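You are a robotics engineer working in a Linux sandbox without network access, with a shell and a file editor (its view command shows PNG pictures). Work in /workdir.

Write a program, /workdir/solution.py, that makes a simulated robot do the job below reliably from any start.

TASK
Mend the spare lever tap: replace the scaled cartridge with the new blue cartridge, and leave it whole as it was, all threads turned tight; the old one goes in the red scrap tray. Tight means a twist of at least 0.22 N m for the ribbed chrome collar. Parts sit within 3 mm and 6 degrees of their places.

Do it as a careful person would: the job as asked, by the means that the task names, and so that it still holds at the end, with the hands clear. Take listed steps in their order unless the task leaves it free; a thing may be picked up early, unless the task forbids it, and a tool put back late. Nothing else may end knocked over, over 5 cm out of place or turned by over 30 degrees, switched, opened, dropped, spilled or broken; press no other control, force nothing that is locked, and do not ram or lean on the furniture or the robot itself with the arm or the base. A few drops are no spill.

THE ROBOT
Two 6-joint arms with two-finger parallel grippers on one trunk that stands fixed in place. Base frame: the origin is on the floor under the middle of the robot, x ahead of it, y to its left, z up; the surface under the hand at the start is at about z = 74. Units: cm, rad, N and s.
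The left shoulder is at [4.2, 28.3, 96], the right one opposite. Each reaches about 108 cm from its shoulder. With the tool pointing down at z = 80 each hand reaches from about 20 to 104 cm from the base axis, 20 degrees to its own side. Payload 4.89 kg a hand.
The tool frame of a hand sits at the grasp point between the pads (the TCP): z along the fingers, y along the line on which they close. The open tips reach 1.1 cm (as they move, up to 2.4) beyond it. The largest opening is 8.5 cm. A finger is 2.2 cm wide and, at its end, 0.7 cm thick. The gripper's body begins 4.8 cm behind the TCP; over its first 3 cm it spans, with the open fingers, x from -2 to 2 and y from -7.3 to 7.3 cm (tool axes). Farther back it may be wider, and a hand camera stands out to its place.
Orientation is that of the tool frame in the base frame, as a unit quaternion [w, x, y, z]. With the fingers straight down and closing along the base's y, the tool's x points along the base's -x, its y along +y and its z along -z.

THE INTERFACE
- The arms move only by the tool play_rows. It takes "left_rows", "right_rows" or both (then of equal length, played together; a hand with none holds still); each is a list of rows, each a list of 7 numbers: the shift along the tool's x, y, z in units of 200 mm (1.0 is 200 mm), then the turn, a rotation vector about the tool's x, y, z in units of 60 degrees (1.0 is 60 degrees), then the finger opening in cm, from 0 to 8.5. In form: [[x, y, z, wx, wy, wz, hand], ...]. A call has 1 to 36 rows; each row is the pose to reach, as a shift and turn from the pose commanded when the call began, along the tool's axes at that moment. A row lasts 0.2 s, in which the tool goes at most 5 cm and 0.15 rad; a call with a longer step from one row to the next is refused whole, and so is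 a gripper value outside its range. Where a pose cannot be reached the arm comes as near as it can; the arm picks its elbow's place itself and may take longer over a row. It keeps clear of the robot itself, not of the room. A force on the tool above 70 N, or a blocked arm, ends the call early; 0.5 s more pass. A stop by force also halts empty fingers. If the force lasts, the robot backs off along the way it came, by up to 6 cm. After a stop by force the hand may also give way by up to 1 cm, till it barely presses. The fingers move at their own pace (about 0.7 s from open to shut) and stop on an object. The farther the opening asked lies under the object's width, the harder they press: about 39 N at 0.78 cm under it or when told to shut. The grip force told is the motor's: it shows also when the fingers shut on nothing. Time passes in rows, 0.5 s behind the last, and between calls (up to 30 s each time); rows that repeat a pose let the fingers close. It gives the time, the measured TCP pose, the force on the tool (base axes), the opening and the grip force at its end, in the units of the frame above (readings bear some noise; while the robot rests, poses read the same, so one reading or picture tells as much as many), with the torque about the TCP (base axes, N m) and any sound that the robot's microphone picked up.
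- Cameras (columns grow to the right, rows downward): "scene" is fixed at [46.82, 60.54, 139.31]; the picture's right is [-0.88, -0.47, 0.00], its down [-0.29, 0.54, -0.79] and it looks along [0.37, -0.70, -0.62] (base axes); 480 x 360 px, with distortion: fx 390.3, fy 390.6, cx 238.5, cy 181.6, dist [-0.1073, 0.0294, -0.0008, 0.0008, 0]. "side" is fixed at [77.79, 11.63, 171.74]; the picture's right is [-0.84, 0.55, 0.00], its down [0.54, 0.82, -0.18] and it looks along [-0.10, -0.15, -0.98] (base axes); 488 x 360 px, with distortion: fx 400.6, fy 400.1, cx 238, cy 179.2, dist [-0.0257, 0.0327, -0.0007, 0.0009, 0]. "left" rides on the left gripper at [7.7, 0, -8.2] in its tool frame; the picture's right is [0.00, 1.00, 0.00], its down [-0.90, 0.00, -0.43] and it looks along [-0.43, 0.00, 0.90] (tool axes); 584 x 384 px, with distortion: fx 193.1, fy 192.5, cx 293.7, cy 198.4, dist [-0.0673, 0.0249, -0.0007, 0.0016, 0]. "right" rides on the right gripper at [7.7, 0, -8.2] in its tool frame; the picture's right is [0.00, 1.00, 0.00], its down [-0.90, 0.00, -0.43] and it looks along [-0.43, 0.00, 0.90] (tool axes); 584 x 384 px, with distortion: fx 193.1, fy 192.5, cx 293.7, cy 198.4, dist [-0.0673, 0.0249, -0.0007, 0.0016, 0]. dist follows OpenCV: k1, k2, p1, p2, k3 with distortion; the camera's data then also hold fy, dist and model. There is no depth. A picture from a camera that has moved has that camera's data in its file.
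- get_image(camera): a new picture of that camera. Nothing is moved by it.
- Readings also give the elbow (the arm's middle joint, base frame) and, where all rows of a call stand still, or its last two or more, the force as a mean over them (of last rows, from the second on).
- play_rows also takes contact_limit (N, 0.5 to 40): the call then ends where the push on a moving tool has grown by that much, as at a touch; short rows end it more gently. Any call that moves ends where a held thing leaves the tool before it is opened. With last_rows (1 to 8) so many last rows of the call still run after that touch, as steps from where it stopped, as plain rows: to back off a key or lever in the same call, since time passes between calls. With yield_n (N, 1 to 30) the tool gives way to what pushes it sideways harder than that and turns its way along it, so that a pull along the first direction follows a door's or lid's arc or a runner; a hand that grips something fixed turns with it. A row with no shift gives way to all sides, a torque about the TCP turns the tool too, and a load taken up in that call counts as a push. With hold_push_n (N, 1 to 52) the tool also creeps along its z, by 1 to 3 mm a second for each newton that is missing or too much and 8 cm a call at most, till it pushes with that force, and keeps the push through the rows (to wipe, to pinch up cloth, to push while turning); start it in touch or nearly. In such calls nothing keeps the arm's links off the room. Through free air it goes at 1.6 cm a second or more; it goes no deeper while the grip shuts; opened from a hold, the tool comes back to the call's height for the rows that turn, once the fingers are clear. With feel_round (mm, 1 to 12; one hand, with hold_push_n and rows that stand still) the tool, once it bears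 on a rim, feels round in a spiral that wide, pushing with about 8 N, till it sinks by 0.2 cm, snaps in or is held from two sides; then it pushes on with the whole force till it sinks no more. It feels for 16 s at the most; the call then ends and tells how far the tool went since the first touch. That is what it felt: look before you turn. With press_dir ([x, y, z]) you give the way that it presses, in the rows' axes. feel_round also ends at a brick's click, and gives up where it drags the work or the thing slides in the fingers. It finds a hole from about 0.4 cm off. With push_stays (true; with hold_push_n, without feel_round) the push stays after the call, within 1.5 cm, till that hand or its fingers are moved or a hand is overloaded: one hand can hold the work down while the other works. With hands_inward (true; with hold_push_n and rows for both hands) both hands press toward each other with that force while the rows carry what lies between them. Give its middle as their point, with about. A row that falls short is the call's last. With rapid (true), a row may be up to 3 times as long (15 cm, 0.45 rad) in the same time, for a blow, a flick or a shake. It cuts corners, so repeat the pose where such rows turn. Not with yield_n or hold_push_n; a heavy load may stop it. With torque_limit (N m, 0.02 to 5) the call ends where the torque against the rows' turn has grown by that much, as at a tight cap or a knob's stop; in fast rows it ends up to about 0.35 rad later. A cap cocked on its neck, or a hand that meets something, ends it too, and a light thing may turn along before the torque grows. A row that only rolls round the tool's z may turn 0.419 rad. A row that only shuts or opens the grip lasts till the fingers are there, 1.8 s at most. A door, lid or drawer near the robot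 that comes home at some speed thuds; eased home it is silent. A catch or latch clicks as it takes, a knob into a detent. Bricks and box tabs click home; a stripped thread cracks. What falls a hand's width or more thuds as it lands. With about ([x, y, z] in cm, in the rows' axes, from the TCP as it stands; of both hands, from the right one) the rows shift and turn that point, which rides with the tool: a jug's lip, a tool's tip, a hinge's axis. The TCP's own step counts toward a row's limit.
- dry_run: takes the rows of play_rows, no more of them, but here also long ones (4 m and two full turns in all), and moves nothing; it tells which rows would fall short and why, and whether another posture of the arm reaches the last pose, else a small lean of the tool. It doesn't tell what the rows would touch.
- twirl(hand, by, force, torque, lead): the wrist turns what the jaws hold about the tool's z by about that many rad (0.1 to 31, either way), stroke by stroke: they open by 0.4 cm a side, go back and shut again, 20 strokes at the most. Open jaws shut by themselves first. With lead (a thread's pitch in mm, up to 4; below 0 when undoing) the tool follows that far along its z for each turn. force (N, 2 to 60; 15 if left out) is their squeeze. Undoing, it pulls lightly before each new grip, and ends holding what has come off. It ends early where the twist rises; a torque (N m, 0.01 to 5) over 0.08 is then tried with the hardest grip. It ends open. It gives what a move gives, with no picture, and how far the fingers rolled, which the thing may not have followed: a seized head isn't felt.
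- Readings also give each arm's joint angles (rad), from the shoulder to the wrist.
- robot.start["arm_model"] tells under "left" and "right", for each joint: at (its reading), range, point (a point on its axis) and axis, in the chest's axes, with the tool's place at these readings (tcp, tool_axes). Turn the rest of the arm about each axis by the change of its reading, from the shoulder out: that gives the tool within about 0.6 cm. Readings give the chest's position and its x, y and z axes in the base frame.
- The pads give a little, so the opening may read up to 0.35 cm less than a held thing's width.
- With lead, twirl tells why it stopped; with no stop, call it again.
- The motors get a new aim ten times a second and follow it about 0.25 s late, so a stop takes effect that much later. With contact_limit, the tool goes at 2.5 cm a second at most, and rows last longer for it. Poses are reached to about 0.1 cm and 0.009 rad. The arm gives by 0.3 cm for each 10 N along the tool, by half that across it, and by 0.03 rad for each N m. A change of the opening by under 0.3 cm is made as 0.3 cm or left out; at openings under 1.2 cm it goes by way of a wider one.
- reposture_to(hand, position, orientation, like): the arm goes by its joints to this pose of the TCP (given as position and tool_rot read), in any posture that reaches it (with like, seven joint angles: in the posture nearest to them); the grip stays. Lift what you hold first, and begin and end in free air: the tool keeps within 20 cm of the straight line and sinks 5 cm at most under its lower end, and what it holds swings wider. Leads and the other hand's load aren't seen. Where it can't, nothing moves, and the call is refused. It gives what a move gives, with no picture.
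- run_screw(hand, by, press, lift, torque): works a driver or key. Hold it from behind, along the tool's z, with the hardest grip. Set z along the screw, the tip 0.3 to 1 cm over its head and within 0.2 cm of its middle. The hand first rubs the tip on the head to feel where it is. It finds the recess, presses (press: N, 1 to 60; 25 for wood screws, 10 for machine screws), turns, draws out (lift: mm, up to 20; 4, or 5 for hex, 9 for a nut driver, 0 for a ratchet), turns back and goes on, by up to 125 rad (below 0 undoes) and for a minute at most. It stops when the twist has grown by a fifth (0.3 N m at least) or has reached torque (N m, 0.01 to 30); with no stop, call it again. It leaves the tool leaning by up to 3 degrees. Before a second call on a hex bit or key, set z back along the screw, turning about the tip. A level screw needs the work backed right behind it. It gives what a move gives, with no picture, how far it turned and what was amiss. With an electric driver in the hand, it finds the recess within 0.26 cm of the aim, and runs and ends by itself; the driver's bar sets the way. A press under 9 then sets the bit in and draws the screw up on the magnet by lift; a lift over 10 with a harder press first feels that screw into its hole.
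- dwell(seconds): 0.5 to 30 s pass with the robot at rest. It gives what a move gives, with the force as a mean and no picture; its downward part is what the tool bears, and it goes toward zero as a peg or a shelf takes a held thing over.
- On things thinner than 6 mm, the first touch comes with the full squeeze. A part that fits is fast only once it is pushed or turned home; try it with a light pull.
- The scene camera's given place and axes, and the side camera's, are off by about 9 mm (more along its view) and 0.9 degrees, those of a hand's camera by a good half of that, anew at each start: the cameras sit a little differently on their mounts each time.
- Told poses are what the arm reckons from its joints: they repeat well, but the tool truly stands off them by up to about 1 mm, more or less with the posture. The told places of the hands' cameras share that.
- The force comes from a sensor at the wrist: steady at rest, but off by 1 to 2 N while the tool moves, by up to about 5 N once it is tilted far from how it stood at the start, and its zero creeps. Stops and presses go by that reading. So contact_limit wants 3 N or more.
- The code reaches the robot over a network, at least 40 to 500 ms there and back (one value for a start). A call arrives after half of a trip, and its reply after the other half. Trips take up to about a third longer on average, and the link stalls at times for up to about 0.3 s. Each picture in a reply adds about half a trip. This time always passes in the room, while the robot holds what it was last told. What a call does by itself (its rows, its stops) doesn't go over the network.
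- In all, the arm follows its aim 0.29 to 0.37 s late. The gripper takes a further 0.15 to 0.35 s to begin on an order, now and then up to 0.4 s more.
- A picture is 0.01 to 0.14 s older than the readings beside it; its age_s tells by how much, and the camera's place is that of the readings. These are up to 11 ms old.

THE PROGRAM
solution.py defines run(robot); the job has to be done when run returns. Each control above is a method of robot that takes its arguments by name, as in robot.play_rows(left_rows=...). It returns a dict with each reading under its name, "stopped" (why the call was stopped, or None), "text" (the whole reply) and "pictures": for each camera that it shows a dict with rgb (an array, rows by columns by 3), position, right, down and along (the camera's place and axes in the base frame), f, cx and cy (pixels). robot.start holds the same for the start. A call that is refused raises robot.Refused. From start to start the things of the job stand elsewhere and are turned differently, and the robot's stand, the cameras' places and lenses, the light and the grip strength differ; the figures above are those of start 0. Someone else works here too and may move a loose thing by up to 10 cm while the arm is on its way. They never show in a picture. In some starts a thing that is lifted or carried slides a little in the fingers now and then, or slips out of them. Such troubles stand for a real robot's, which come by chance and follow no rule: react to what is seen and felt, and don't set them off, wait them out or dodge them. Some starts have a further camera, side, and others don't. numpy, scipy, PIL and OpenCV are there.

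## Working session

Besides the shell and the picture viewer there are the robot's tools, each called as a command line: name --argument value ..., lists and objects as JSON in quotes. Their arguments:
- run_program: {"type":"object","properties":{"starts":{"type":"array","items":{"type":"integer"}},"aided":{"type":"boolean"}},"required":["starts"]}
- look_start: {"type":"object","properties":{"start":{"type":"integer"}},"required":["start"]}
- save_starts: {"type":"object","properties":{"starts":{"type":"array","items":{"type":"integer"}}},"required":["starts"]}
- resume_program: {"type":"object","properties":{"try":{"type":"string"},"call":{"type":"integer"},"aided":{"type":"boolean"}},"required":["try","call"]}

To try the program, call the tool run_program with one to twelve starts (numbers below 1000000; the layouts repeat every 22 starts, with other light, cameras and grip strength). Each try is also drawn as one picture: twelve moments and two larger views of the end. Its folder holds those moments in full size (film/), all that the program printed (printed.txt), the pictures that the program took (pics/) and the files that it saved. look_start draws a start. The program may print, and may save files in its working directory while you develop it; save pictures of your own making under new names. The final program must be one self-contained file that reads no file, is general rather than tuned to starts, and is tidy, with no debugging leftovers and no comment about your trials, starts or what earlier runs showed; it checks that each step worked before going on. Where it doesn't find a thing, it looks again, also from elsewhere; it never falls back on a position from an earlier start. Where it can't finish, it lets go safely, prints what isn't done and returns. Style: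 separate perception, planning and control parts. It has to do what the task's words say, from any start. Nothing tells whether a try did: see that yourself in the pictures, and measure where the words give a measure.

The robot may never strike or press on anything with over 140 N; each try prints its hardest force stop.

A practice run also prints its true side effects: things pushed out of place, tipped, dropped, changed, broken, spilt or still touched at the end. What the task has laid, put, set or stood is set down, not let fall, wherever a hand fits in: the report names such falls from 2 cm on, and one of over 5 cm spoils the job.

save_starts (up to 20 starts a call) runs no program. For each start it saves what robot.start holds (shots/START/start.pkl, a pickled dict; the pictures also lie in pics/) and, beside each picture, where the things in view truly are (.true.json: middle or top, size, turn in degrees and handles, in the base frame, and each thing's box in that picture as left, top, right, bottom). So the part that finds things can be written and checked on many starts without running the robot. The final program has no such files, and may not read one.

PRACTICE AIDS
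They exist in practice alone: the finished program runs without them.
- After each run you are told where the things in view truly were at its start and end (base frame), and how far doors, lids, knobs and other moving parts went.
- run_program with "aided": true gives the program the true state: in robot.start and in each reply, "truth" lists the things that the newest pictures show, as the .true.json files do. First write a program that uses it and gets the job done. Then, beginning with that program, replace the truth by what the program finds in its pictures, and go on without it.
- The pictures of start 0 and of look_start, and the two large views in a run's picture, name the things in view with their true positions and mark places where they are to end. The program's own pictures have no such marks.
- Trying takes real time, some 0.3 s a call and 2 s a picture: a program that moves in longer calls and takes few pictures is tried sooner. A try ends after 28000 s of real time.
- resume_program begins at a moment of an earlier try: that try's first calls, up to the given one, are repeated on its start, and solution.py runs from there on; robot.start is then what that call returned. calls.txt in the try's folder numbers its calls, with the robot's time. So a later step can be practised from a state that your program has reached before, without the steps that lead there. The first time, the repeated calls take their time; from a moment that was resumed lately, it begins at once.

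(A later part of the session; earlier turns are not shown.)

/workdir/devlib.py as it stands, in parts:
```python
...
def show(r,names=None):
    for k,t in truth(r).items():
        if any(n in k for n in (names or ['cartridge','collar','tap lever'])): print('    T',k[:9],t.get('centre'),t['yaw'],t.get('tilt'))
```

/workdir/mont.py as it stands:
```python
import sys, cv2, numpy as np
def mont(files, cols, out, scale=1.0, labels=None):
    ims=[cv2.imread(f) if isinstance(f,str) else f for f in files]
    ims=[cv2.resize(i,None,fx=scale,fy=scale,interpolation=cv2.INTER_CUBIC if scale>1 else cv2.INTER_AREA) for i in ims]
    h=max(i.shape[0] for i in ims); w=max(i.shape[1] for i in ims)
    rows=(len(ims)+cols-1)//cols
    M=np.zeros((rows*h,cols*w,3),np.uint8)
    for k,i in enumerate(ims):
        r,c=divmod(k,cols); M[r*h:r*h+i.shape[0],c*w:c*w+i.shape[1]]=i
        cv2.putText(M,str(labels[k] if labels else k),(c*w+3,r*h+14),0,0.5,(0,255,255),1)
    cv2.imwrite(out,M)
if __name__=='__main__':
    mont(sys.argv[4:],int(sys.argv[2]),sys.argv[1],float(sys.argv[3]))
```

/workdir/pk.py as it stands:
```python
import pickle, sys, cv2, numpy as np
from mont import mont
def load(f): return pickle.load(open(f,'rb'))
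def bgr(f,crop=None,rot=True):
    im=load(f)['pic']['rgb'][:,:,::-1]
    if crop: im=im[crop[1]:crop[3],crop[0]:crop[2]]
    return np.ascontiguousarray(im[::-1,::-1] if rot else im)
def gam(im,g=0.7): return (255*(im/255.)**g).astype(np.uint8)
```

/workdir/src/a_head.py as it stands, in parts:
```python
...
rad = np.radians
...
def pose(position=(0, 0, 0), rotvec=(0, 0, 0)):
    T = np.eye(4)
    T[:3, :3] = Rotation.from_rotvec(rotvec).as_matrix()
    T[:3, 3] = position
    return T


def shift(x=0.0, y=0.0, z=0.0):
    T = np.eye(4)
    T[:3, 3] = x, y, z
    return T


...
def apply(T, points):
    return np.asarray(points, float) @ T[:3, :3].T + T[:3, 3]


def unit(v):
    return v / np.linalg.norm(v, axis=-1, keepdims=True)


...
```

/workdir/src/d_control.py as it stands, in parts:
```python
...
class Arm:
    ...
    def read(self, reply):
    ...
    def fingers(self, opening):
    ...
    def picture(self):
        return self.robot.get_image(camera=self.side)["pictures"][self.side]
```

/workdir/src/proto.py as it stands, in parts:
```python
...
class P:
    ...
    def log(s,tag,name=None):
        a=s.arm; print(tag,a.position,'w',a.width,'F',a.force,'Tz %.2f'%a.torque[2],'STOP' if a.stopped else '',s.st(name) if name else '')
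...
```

View /workdir/v/a.png

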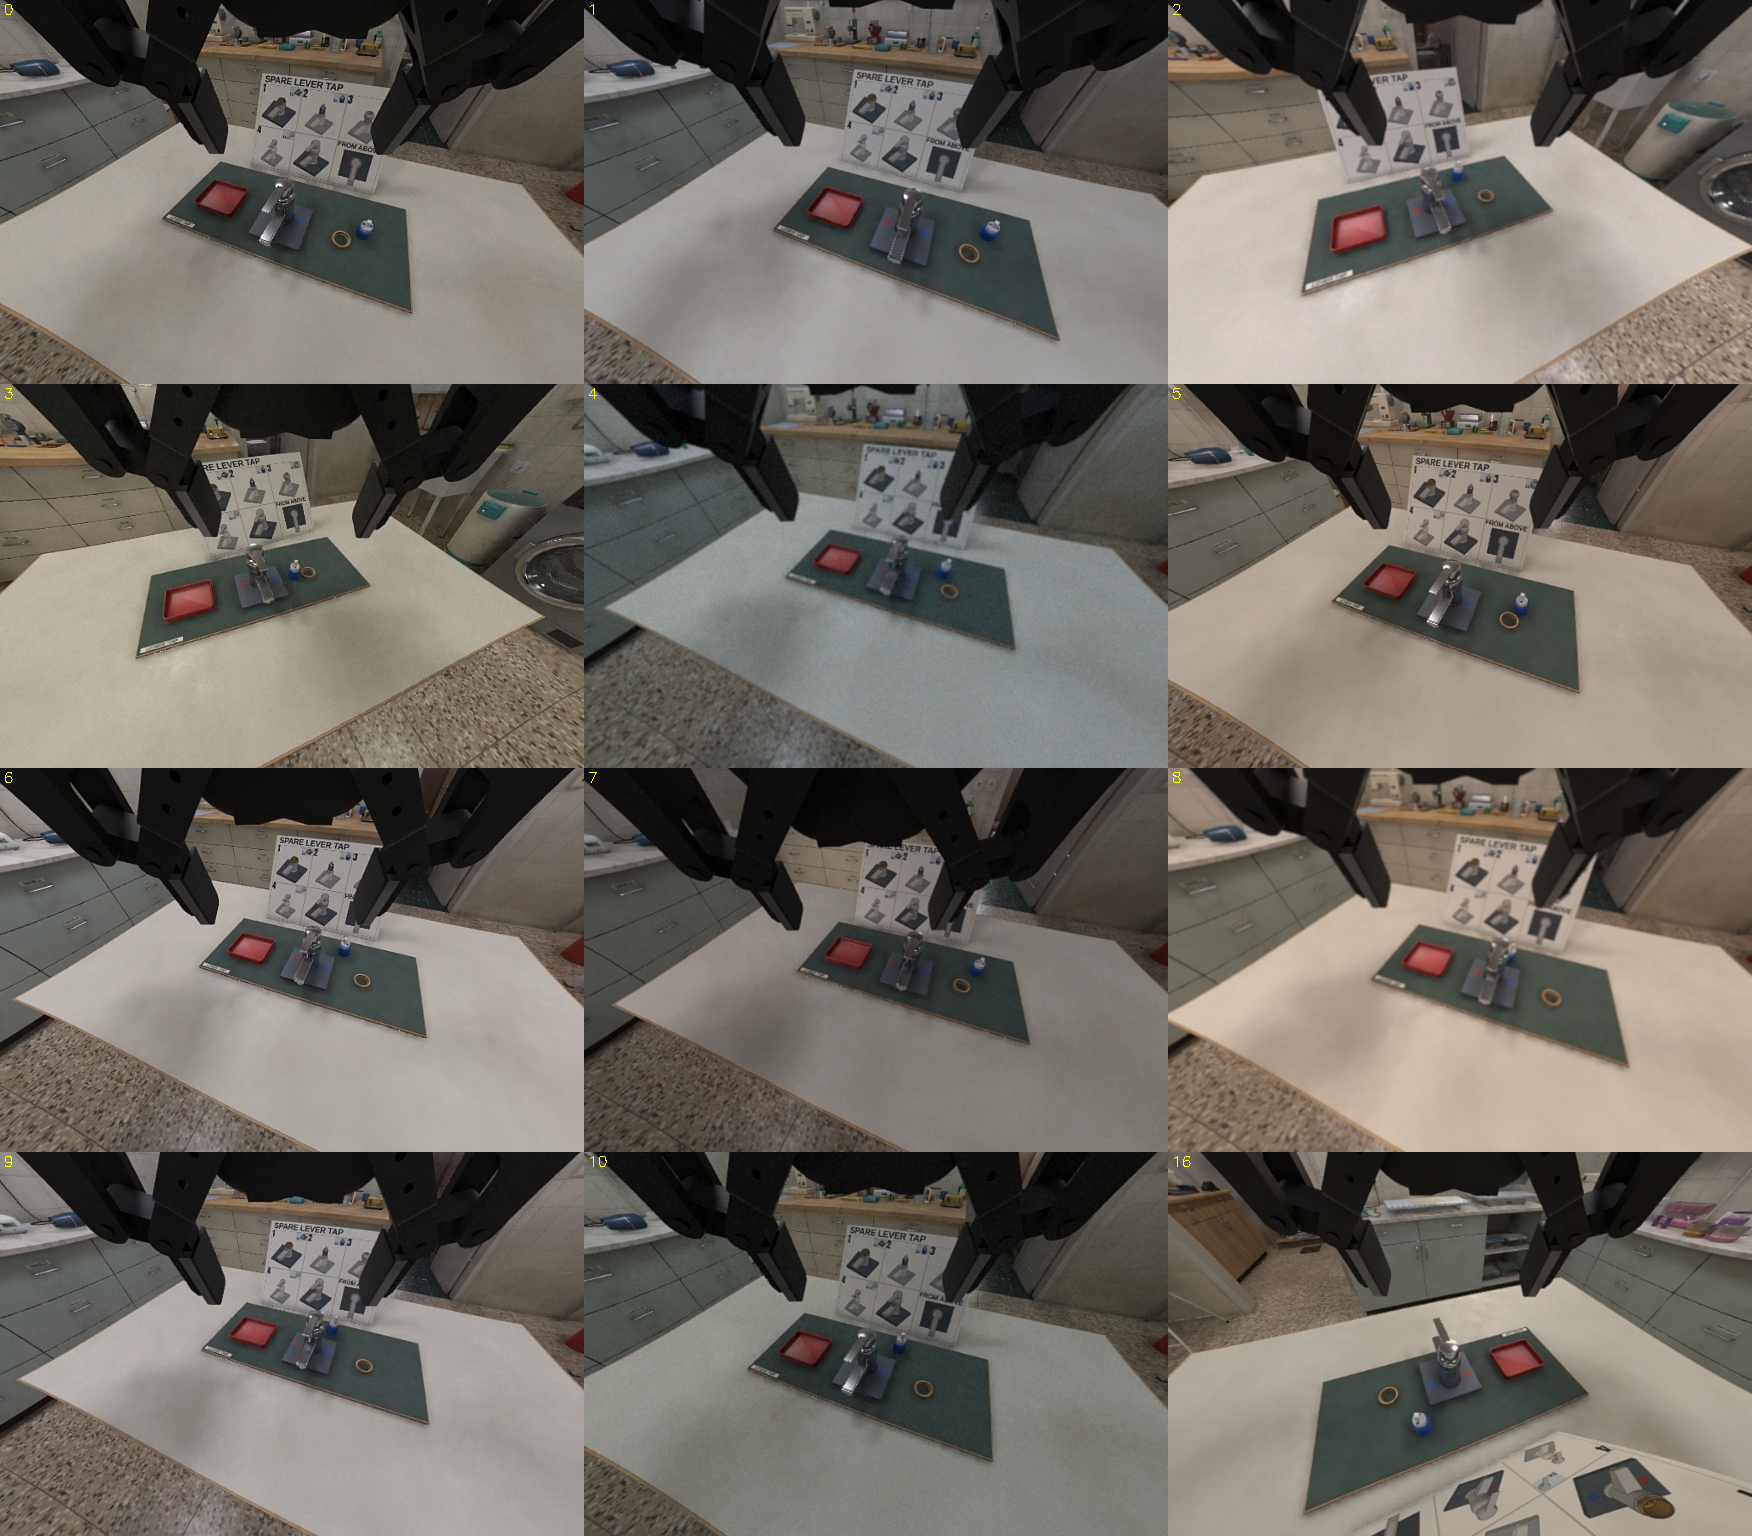

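View /workdir/v/b.png

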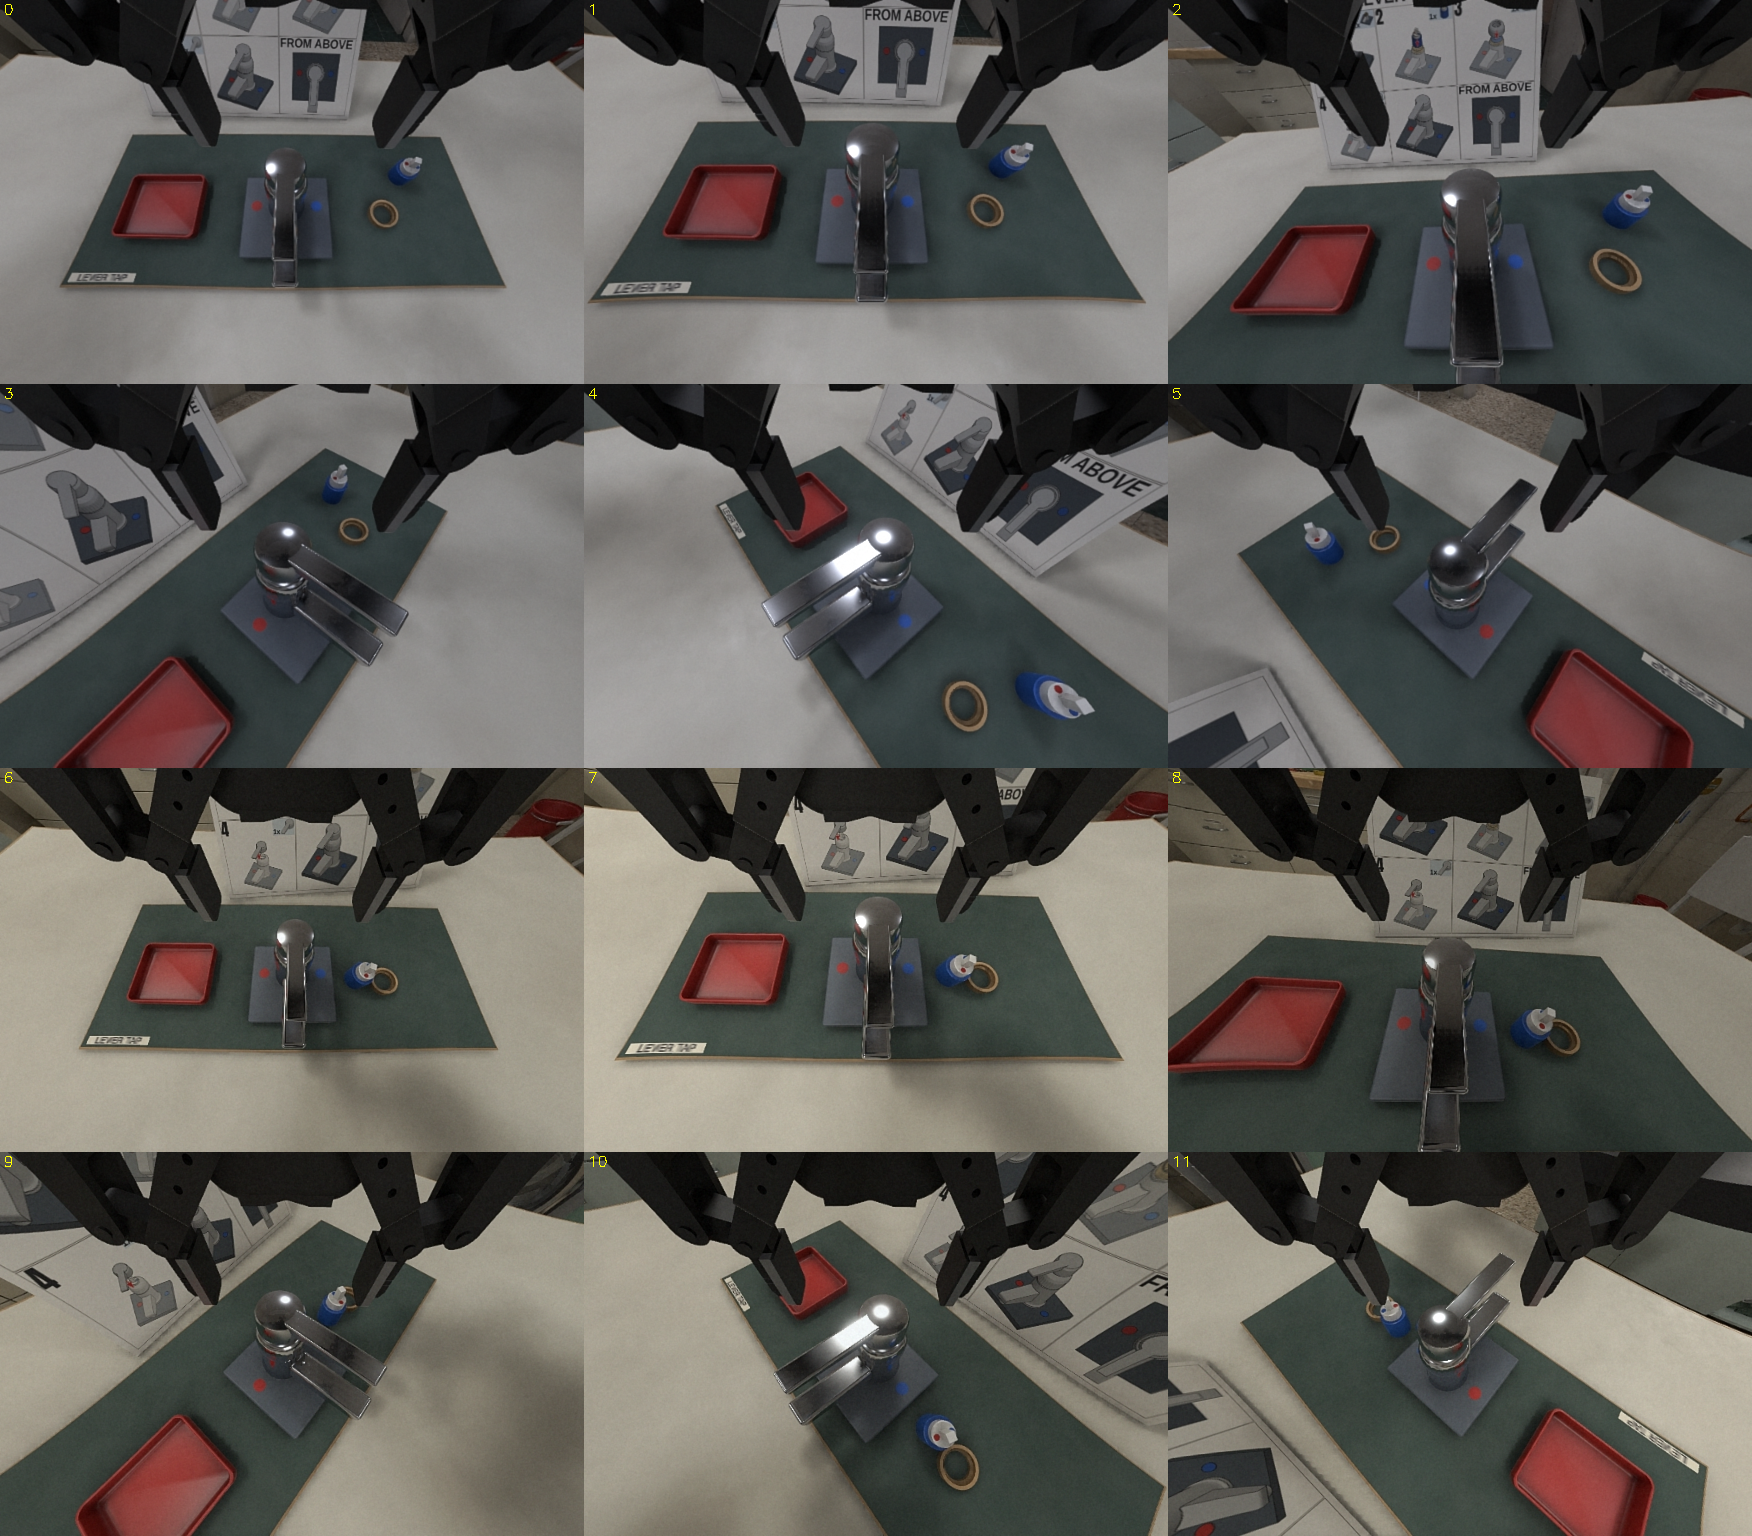

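```bash
cd /workdir && cat > t1.py <<'E'
from pk import *
import glob,os
F=sorted(glob.glob('runs/018_start1/*.pkl'))[8:]
L=[os.path.basename(f)[:-4] for f in F]
mont([gam(bgr(f,(100,40,484,330))) for f in F[:20]],5,'v/a.png',1.0,L[:20])
mont([gam(bgr(f,(100,40,484,330))) for f in F[20:]],5,'v/b.png',1.0,L[20:])
E
python t1.py
```

```text
(no output)
```

View /workdir/v/a.png

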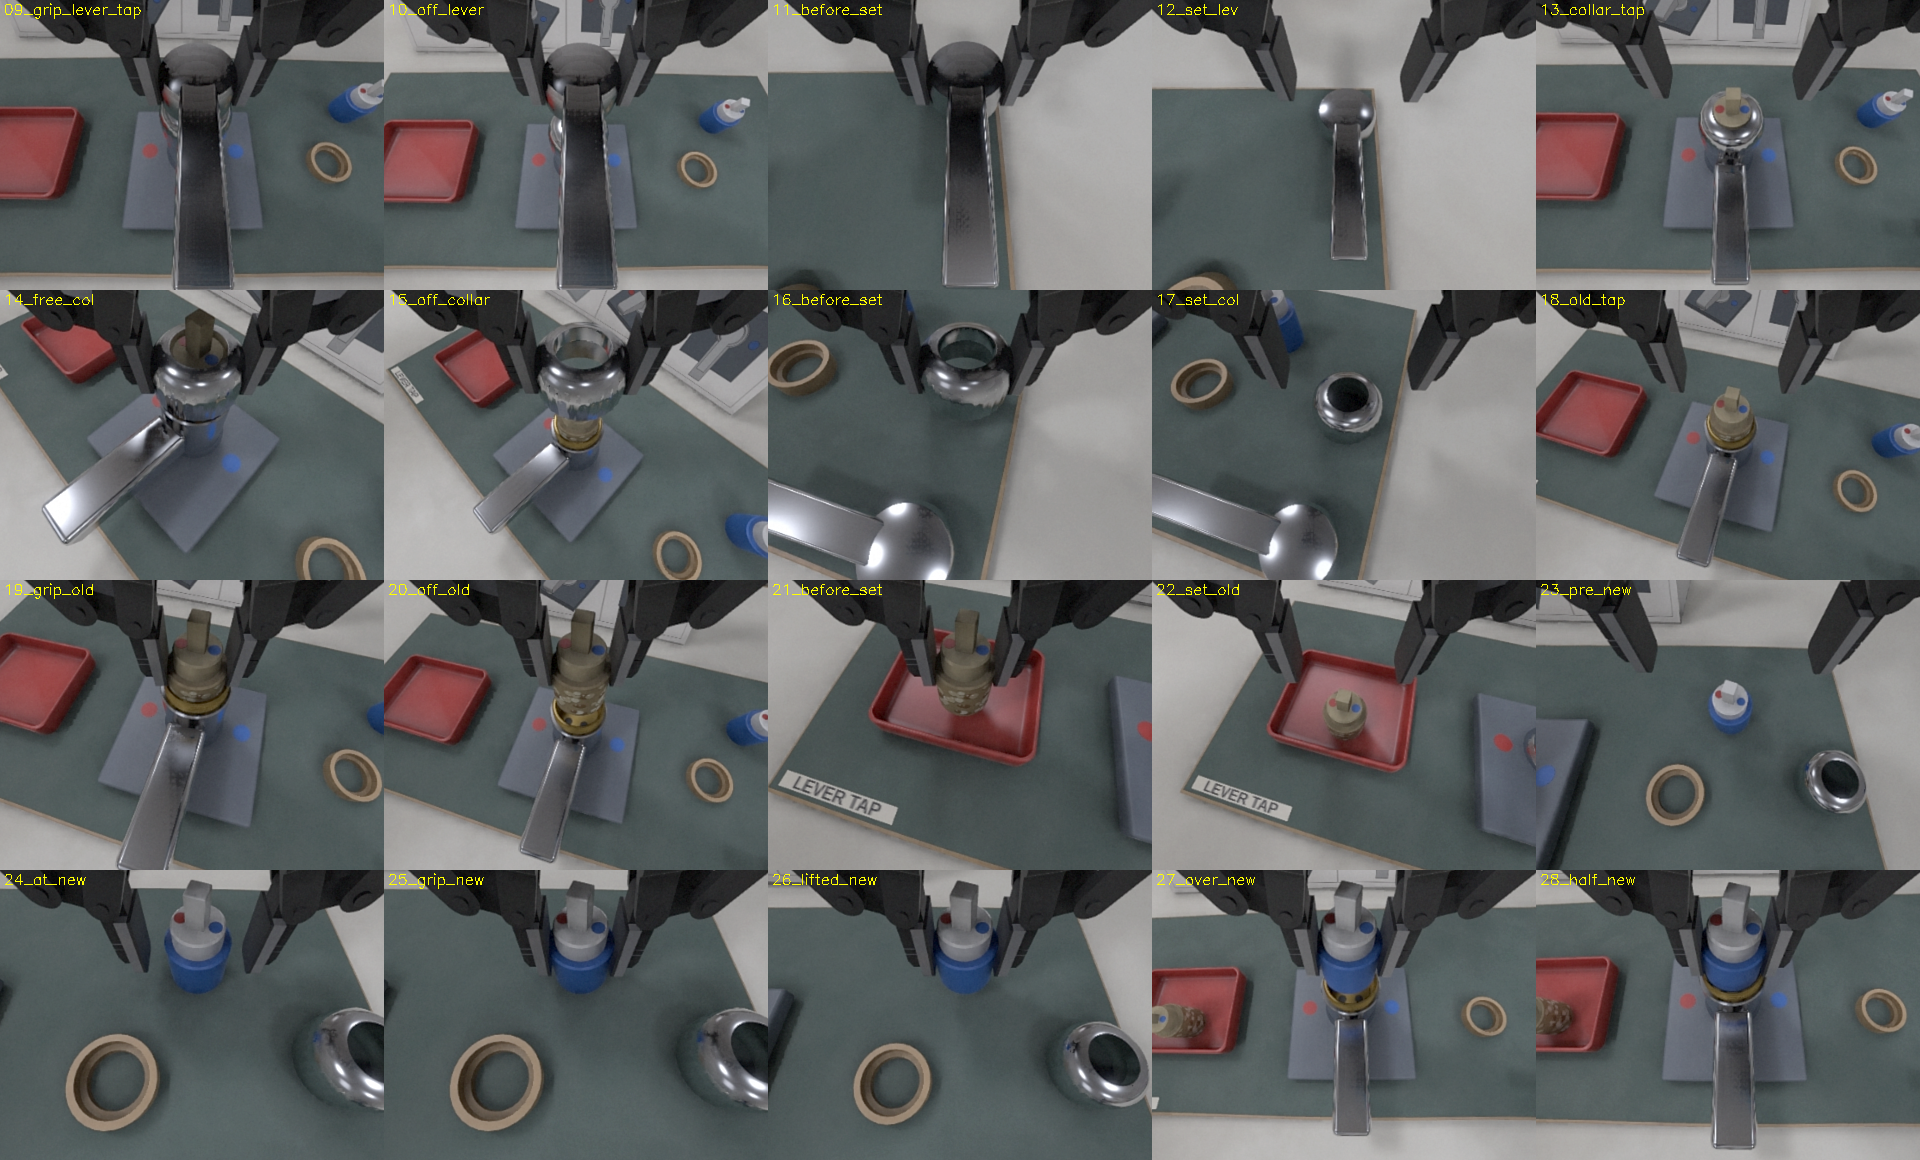

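View /workdir/v/b.png

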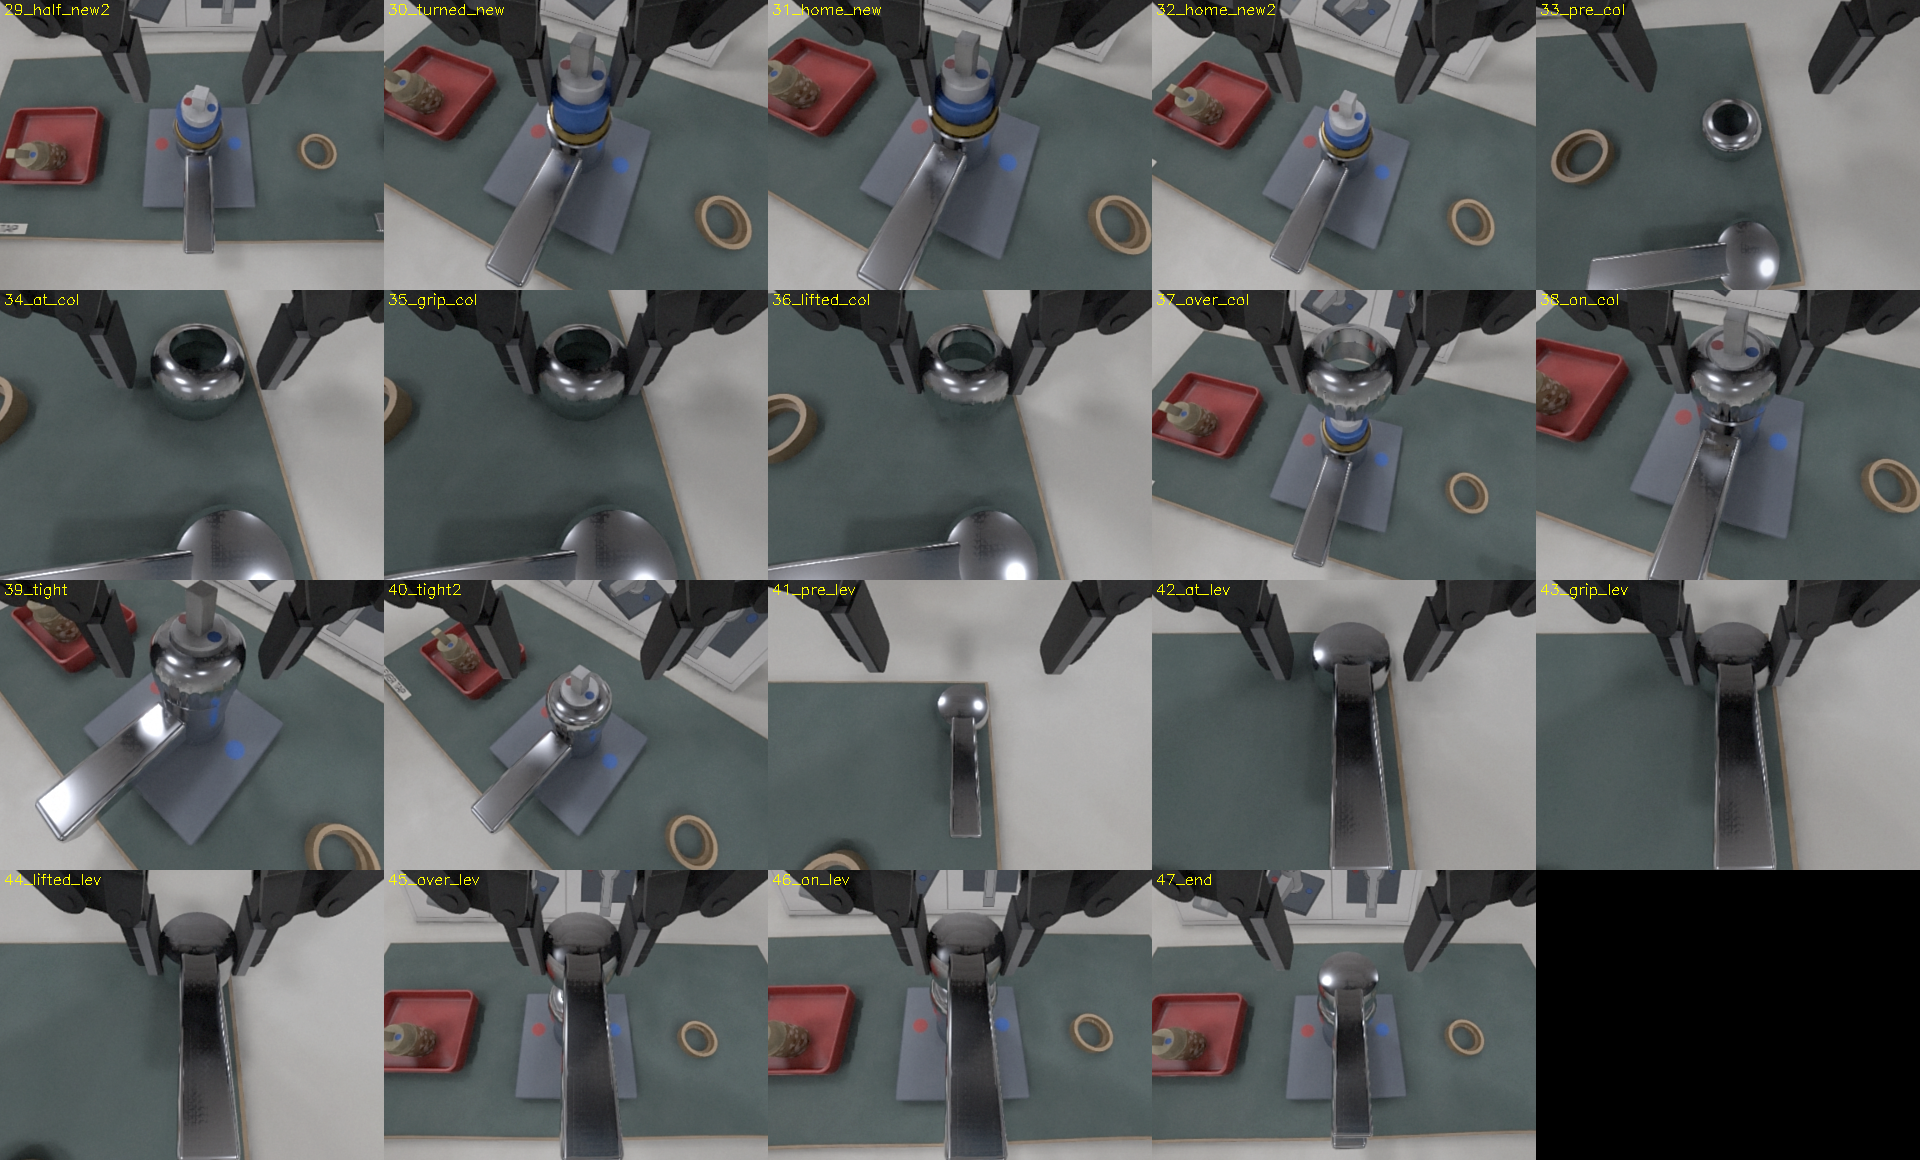

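```bash
cd /workdir && cat > t1.py <<'E'
from pk import *
import glob,os
np.set_printoptions(suppress=True,precision=3,linewidth=200)
for s in range(22):
    st=load(f'shots/{s}/start.pkl')
    p=st['pictures']['right']
    im=p['rgb'].astype(float)
    n=np.median(np.abs(im[:,1:]-im[:,:-1]).reshape(-1,3).mean(1))
    print(s,list(st['pictures']),p['rgb'].shape,p['f'],p['fy'],p['cx'],p['cy'],p['dist'],p['model'],'noise %.1f'%n, np.percentile(im.reshape(-1,3),70,axis=0), st['right_position'],st['left_position'])
E
python t1.py
cat > t2.py <<'E'
from pk import *
import glob,os
F=[glob.glob(f'runs/018_start{s}/*_{t}.pkl')[0] for s,t in [(1,'at_new'),(1,'at_col'),(1,'over_col'),(4,'at_new'),(4,'at_col'),(8,'over_col')]]
mont([gam(bgr(f,(215,190,375,330))) for f in F],3,'v/a.png',4.0)
E
python t2.py
```

```text
0 ['scene', 'right', 'left', 'side'] (384, 584, 3) 193.1 192.5 293.7 198.4 [-0.067  0.025 -0.001  0.002  0.   ] radial noise 1.3 [145. 140. 132.] [53.17, -17.72, 104.82] [59.2, 21.52, 105.21]
1 ['scene', 'right', 'left', 'side'] (384, 584, 3) 193.1 192.5 293.7 198.4 [-0.067  0.025 -0.001  0.002  0.   ] radial noise 1.3 [138. 136. 133.] [53.38, -34.98, 110.17] [54.16, 14.49, 106.29]
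2 ['scene', 'right', 'left', 'side'] (384, 584, 3) 193.1 192.5 293.7 198.4 [-0.067  0.025 -0.001  0.002  0.   ] radial noise 0.7 [189. 177. 165.] [63.22, -26.24, 105.28] [60.27, 36.0, 105.71]
3 ['scene', 'right', 'left', 'side'] (384, 584, 3) 193.1 192.5 293.7 198.4 [-0.067  0.025 -0.001  0.002  0.   ] radial noise 2.3 [162. 155. 140.] [61.71, -18.81, 109.85] [58.22, 24.34, 109.65]
4 ['scene', 'right', 'left', 'side'] (384, 584, 3) 193.1 192.5 293.7 198.4 [-0.067  0.025 -0.001  0.002  0.   ] radial noise 2.0 [130. 136. 136.] [64.93, -24.64, 110.1] [53.05, 18.16, 109.78]
5 ['scene', 'right', 'left', 'side'] (384, 584, 3) 193.1 192.5 293.7 198.4 [-0.067  0.025 -0.001  0.002  0.   ] radial noise 1.0 [171. 159. 145.] [53.2, -17.48, 111.82] [57.39, 30.76, 109.47]
6 ['scene', 'right', 'left', 'side'] (384, 584, 3) 193.1 192.5 293.7 198.4 [-0.067  0.025 -0.001  0.002  0.   ] radial noise 1.3 [145. 134. 124.] [48.9, -27.41, 112.33] [53.78, 25.44, 106.02]
7 ['scene', 'right', 'left', 'side'] (384, 584, 3) 193.1 192.5 293.7 198.4 [-0.067  0.025 -0.001  0.002  0.   ] radial noise 1.3 [121. 114. 106.] [56.64, -30.45, 114.14] [62.33, 15.52, 104.27]
8 ['scene', 'right', 'left', 'side'] (384, 584, 3) 193.1 192.5 293.7 198.4 [-0.067  0.025 -0.001  0.002  0.   ] radial noise 1.0 [197. 180. 161.] [55.98, -30.28, 109.7] [51.64, 21.76, 108.44]
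9 ['scene', 'right', 'left', 'side'] (384, 584, 3) 193.1 192.5 293.7 198.4 [-0.067  0.025 -0.001  0.002  0.   ] radial noise 1.3 [178. 173. 169.] [62.31, -22.07, 109.17] [50.88, 23.59, 110.19]
10 ['scene', 'right', 'left', 'side'] (384, 584, 3) 193.1 192.5 293.7 198.4 [-0.067  0.025 -0.001  0.002  0.   ] radial noise 1.7 [141. 142. 135.] [62.52, -24.57, 111.37] [59.57, 32.46, 108.22]
11 ['scene', 'right', 'left', 'side'] (384, 584, 3) 193.1 192.5 293.7 198.4 [-0.067  0.025 -0.001  0.002  0.   ] radial noise 1.3 [152. 148. 140.] [52.0, -20.91, 113.37] [56.34, 21.1, 103.93]
12 ['scene', 'right', 'left', 'side'] (384, 584, 3) 193.1 192.5 293.7 198.4 [-0.067  0.025 -0.001  0.002  0.   ] radial noise 1.3 [181. 177. 170.] [61.78, -34.22, 107.26] [58.31, 13.27, 107.03]
13 ['scene', 'right', 'left', 'side'] (384, 584, 3) 193.1 192.5 293.7 198.4 [-0.067  0.025 -0.001  0.002  0.   ] radial noise 1.3 [156. 153. 147.] [65.56, -27.37, 108.75] [57.09, 27.13, 110.58]
14 ['scene', 'right', 'left', 'side'] (384, 584, 3) 193.1 192.5 293.7 198.4 [-0.067  0.025 -0.001  0.002  0.   ] radial noise 1.7 [153. 153. 146.] [51.2, -22.64, 114.14] [58.84, 20.13, 107.99]
15 ['scene', 'right', 'left', 'side'] (384, 584, 3) 193.1 192.5 293.7 198.4 [-0.067  0.025 -0.001  0.002  0.   ] radial noise 1.0 [144. 139. 123.] [61.24, -38.96, 112.7] [63.81, 22.38, 108.64]
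16 ['scene', 'right', 'left', 'side'] (384, 584, 3) 193.1 192.5 293.7 198.4 [-0.067  0.025 -0.001  0.002  0.   ] radial noise 1.3 [183. 179. 171.] [53.27, -17.47, 114.48] [55.14, 26.83, 110.55]
17 ['scene', 'right', 'left', 'side'] (384, 584, 3) 193.1 192.5 293.7 198.4 [-0.067  0.025 -0.001  0.002  0.   ] radial noise 2.0 [131. 135. 129.] [57.86, -32.81, 105.49] [53.94, 15.18, 107.71]
18 ['scene', 'right', 'left', 'side'] (384, 584, 3) 193.1 192.5 293.7 198.4 [-0.067  0.025 -0.001  0.002  0.   ] radial noise 1.0 [152. 144. 129.] [61.28, -27.0, 114.3] [54.09, 14.78, 107.36]
19 ['scene', 'right', 'left', 'side'] (384, 584, 3) 193.1 192.5 293.7 198.4 [-0.067  0.025 -0.001  0.002  0.   ] radial noise 1.3 [179. 165. 151.] [59.35, -15.83, 104.81] [48.44, 28.28, 113.6]
20 ['scene', 'right', 'left', 'side'] (384, 584, 3) 193.1 192.5 293.7 198.4 [-0.067  0.025 -0.001  0.002  0.   ] radial noise 1.3 [147. 148. 145.] [58.36, -35.47, 104.94] [54.81, 11.56, 113.73]
21 ['scene', 'right', 'left', 'side'] (384, 584, 3) 193.1 192.5 293.7 198.4 [-0.067  0.025 -0.001  0.002  0.   ] radial noise 1.3 [140. 131. 130.] [50.27, -24.84, 112.72] [65.67, 23.69, 107.12]
```

View /workdir/v/a.png

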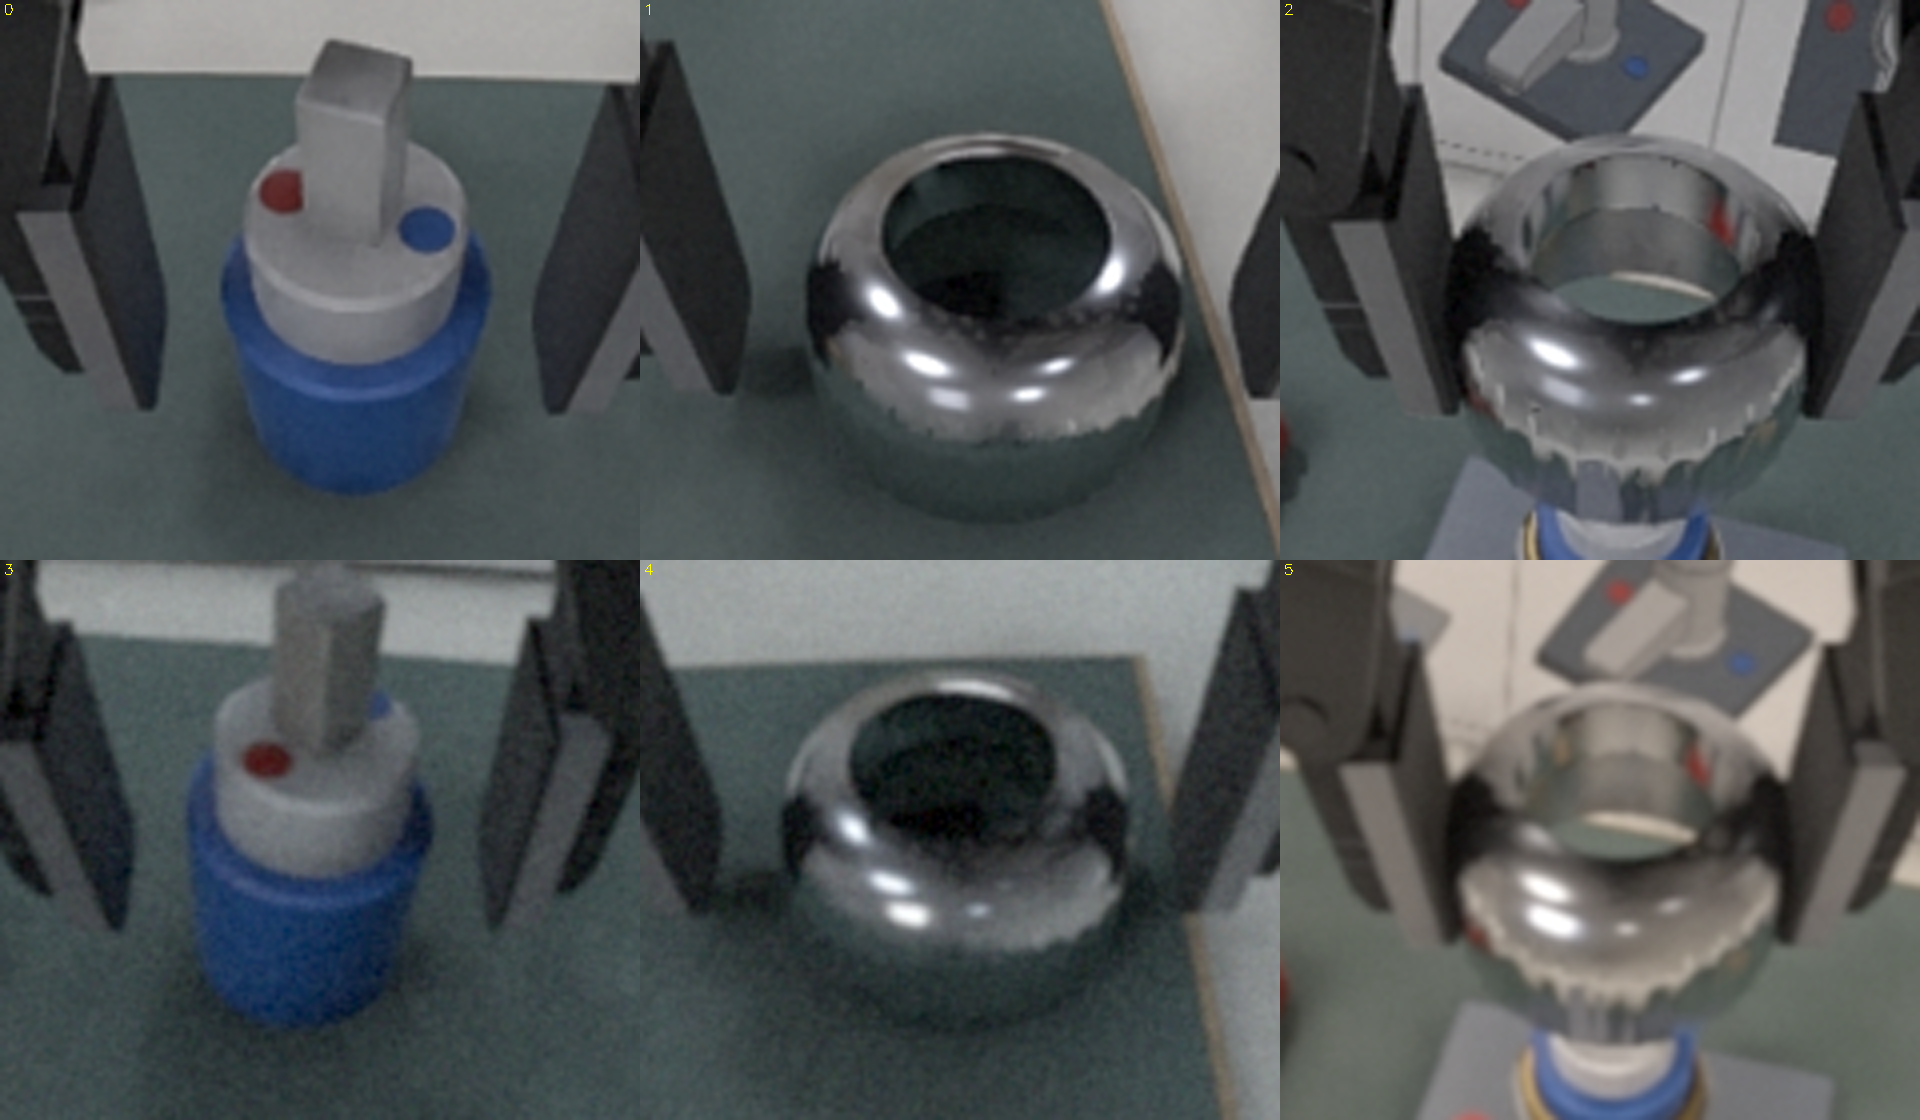

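```bash
cd /workdir && cat > src/b_view.py <<'E'
# ============================================================================
# Perception
# ============================================================================

class View:
    """One picture with the place and the lens of its camera.

    Colours are kept as logarithms: lightness, red against green and blue against green.
    """

    def __init__(self, picture, mount=np.eye(4), white=(0.0, 0.0)):
        axes = np.column_stack([picture["right"], picture["down"], picture["along"]])
        self.told = pose(picture["position"], Rotation.from_matrix(axes).as_rotvec())
        self.camera = self.told @ mount
        self.focal = np.array([picture["f"], picture.get("fy", picture["f"])])
        self.centre = np.array([picture["cx"], picture["cy"]])
        self.dist = np.array(picture.get("dist", np.zeros(5)), float)
        rgb = cv2.GaussianBlur(np.asarray(picture["rgb"], np.float32), (0, 0), 0.6)
        red, green, blue = np.log(rgb + 12).transpose(2, 0, 1)
        self.colour = np.dstack([(red + green + blue) / 3, red - green - white[0], blue - green - white[1]])
        self.colour = self.colour.astype(np.float32)
        self.size = np.array(rgb.shape[1::-1])
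        self.hidden = np.zeros(rgb.shape[:2], np.float32)

    @property
    def eye(self):
        return self.camera[:3, 3]

    def project(self, points, camera=None):
        """Pixels of points in the base frame; far outside the picture for those that it cannot show."""
        camera = self.camera if camera is None else camera
        local = (np.asarray(points, float) - camera[:3, 3]) @ camera[:3, :3]
        depth = np.maximum(local[..., 2], 1e-3)
        x, y = local[..., 0] / depth, local[..., 1] / depth
        k1, k2, p1, p2, k3 = self.dist
        widest = 1.2 * np.sum((self.size / 2 / self.focal) ** 2)
        r2 = np.minimum(x * x + y * y, widest)
        radial = 1 + r2 * (k1 + r2 * (k2 + r2 * k3))
        near = r2 < widest
        u = x * radial + near * (2 * p1 * x * y + p2 * (r2 + 2 * x * x))
        v = y * radial + near * (2 * p2 * x * y + p1 * (r2 + 2 * y * y))
        return np.stack([u, v], -1) * self.focal + self.centre

    def rays(self, pixels):
        """Unit directions in the base frame along which the pixels look."""
        pixels = np.asarray(pixels, float)
        matrix = np.array([[self.focal[0], 0, self.centre[0]], [0, self.focal[1], self.centre[1]], [0, 0, 1]])
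        flat = cv2.undistortPoints(pixels.reshape(-1, 1, 2), matrix, self.dist).reshape(-1, 2)
        local = np.column_stack([flat, np.ones(len(flat))])
        return unit(local @ self.camera[:3, :3].T).reshape(*pixels.shape[:-1], 3)

    def at_height(self, pixels, z):
        rays = self.rays(pixels)
        return self.eye + rays * ((z - self.eye[2]) / np.minimum(rays[..., 2], -1e-3))[..., None]

    def shows(self, pixels):
        """Whether the pixels lie in the picture and clear of the fingers."""
        inside = np.all((pixels > 2) & (pixels < self.size - 3), -1)
        return inside & (sample(self.hidden, pixels) < 0.5)


def sample(image, pixels):
    """Values of an image between its pixels."""
    pixels = np.asarray(pixels)
    flat = np.clip(pixels.reshape(-1, 2), -10, 5000).astype(np.float32)
    grid = np.resize(flat, (max(1, -(-len(flat) // 512)), 512, 2)) if len(flat) else np.zeros((1, 512, 2), np.float32)
    values = cv2.remap(image, grid, None, cv2.INTER_LINEAR, borderMode=cv2.BORDER_REPLICATE)
    return values.reshape(-1, *image.shape[2:])[:len(flat)].reshape(*pixels.shape[:-1], *image.shape[2:])


def grid_on(T, low, high, step):
    """Points of a rectangle in the x-y plane of a frame, as an array of rows (x) by columns (y)."""
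    x, y = (np.arange(a, b + step / 2, step) for a, b in zip(low, high))
    local = np.stack([*np.meshgrid(x, y, indexing="ij"), np.zeros((len(x), len(y)))], -1)
    return apply(T, local)


E
cat > lib.py <<'E'
import glob, os, pickle, time
for _f in ['a_head','a_parts']+sorted(os.path.basename(f)[:-3] for f in glob.glob('/workdir/src/b_*.py') if 'b_view' not in f and 0)+['b_view']+[x for x in ['b_bench','b_shape','b_find'] if os.path.exists(f'/workdir/src/{x}.py')]+['c_plan']:
    exec(compile(open(f'/workdir/src/{_f}.py').read(),f'/workdir/src/{_f}.py','exec'))
from mont import mont
from pk import load, bgr, gam
np.set_printoptions(suppress=True,precision=3,linewidth=200)
S18=[0,1,2,3,4,5,6,7,8,9,10,16]
def files(s,tag,run='018'): return sorted(glob.glob(f'/workdir/runs/{run}_start{s}/*_{tag}.pkl'))
def true_tap(d):
    c=d['truth']['ribbed chrome collar']; return pose((*c['centre'][:2],75.1),(0,0,rad(c['yaw']-90)))
E
cat > t1.py <<'E'
from lib import *
for s in S18:
    f=files(s,'cal')[0]; d=load(f); tap=true_tap(d); v=View(d['pic'])
    def col(p,r=0.3):
        g=grid_on(tap@shift(*p),(-r,-r),(r,r),r/3); return np.median(sample(v.colour,v.project(g)).reshape(-1,3),0)
    tb=col((15,18,-1.1),2)
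    print(s,'table',tb,'board',col((7,22,0),2)-tb,'plate',col((5,4.3,1.2),1)-tb,'tray',col((0,-19,0.4),2)-tb)
E
python t1.py
```

```text
0 table [ 4.96   0.032 -0.06 ] board [-0.696 -0.162  0.017] plate [-0.819 -0.077  0.135] tray [-0.564  0.719  0.038]
1 table [ 5.01   0.012 -0.013] board [-0.724 -0.165  0.015] plate [-0.855 -0.085  0.137] tray [-0.595  0.75   0.033]
2 table [ 4.934  0.054 -0.057] board [-0.508 -0.167  0.024] plate [-0.645 -0.076  0.139] tray [-0.248  0.695  0.051]
3 table [ 4.839  0.039 -0.11 ] board [-0.515 -0.162  0.021] plate [-0.705 -0.078  0.141] tray [-0.259  0.691  0.041]
4 table [ 4.856 -0.042 -0.002] board [-0.648 -0.168  0.013] plate [-0.715 -0.081  0.135] tray [-0.392  0.658  0.05 ]
5 table [ 5.053  0.069 -0.092] board [-0.708 -0.165  0.014] plate [-0.781 -0.078  0.133] tray [-0.562  0.709  0.041]
6 table [ 5.008  0.033 -0.029] board [-0.674 -0.158  0.01 ] plate [-0.714 -0.082  0.136] tray [-0.531  0.737  0.033]
7 table [ 4.927  0.04  -0.048] board [-0.702 -0.166  0.023] plate [-0.698 -0.085  0.144] tray [-0.612  0.802  0.037]
8 table [ 5.205  0.085 -0.11 ] board [-0.693 -0.158  0.009] plate [-0.726 -0.08   0.131] tray [-0.523  0.649  0.039]
9 table [ 5.107  0.03  -0.023] board [-0.697 -0.163  0.01 ] plate [-0.735 -0.08   0.135] tray [-0.522  0.742  0.037]
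10 table [ 4.857 -0.001 -0.051] board [-0.668 -0.166  0.019] plate [-0.774 -0.092  0.144] tray [-0.406  0.627  0.039]
16 table [ 4.571  0.044 -0.069] board [-0.179 -0.163  0.002] plate [-0.113 -0.068  0.117] tray [0.143 0.642 0.046]
```

```bash
cd /workdir && cat > t1.py <<'E'
from lib import *
ims=[]
for s,tag in [(1,'cal'),(4,'cal'),(8,'cal')]:
  for k in (1,3,5):
    f=files(s,tag)[k]; d=load(f); tap=true_tap(d); v=View(d['pic'])
    g=grid_on(tap@shift(z=1.2),(-8,-9),(11,9),0.04)
    im=sample(d['pic']['rgb'][:,:,::-1].astype(np.float32),v.project(g)).astype(np.uint8)
    im=gam(im,0.6).copy()
    for y in (-4.3,4.3): cv2.circle(im,(int((y+9)/.04),int(8/.04)),2,(0,255,255),-1)
    cv2.rectangle(im,(int(2.5/.04),int(3/.04)),(int(15.5/.04),int(16/.04)),(0,255,255),1)
    ims.append(im)
mont(ims,3,'v/a.png',1.0)
E
python t1.py
```

```text
(no output)
```

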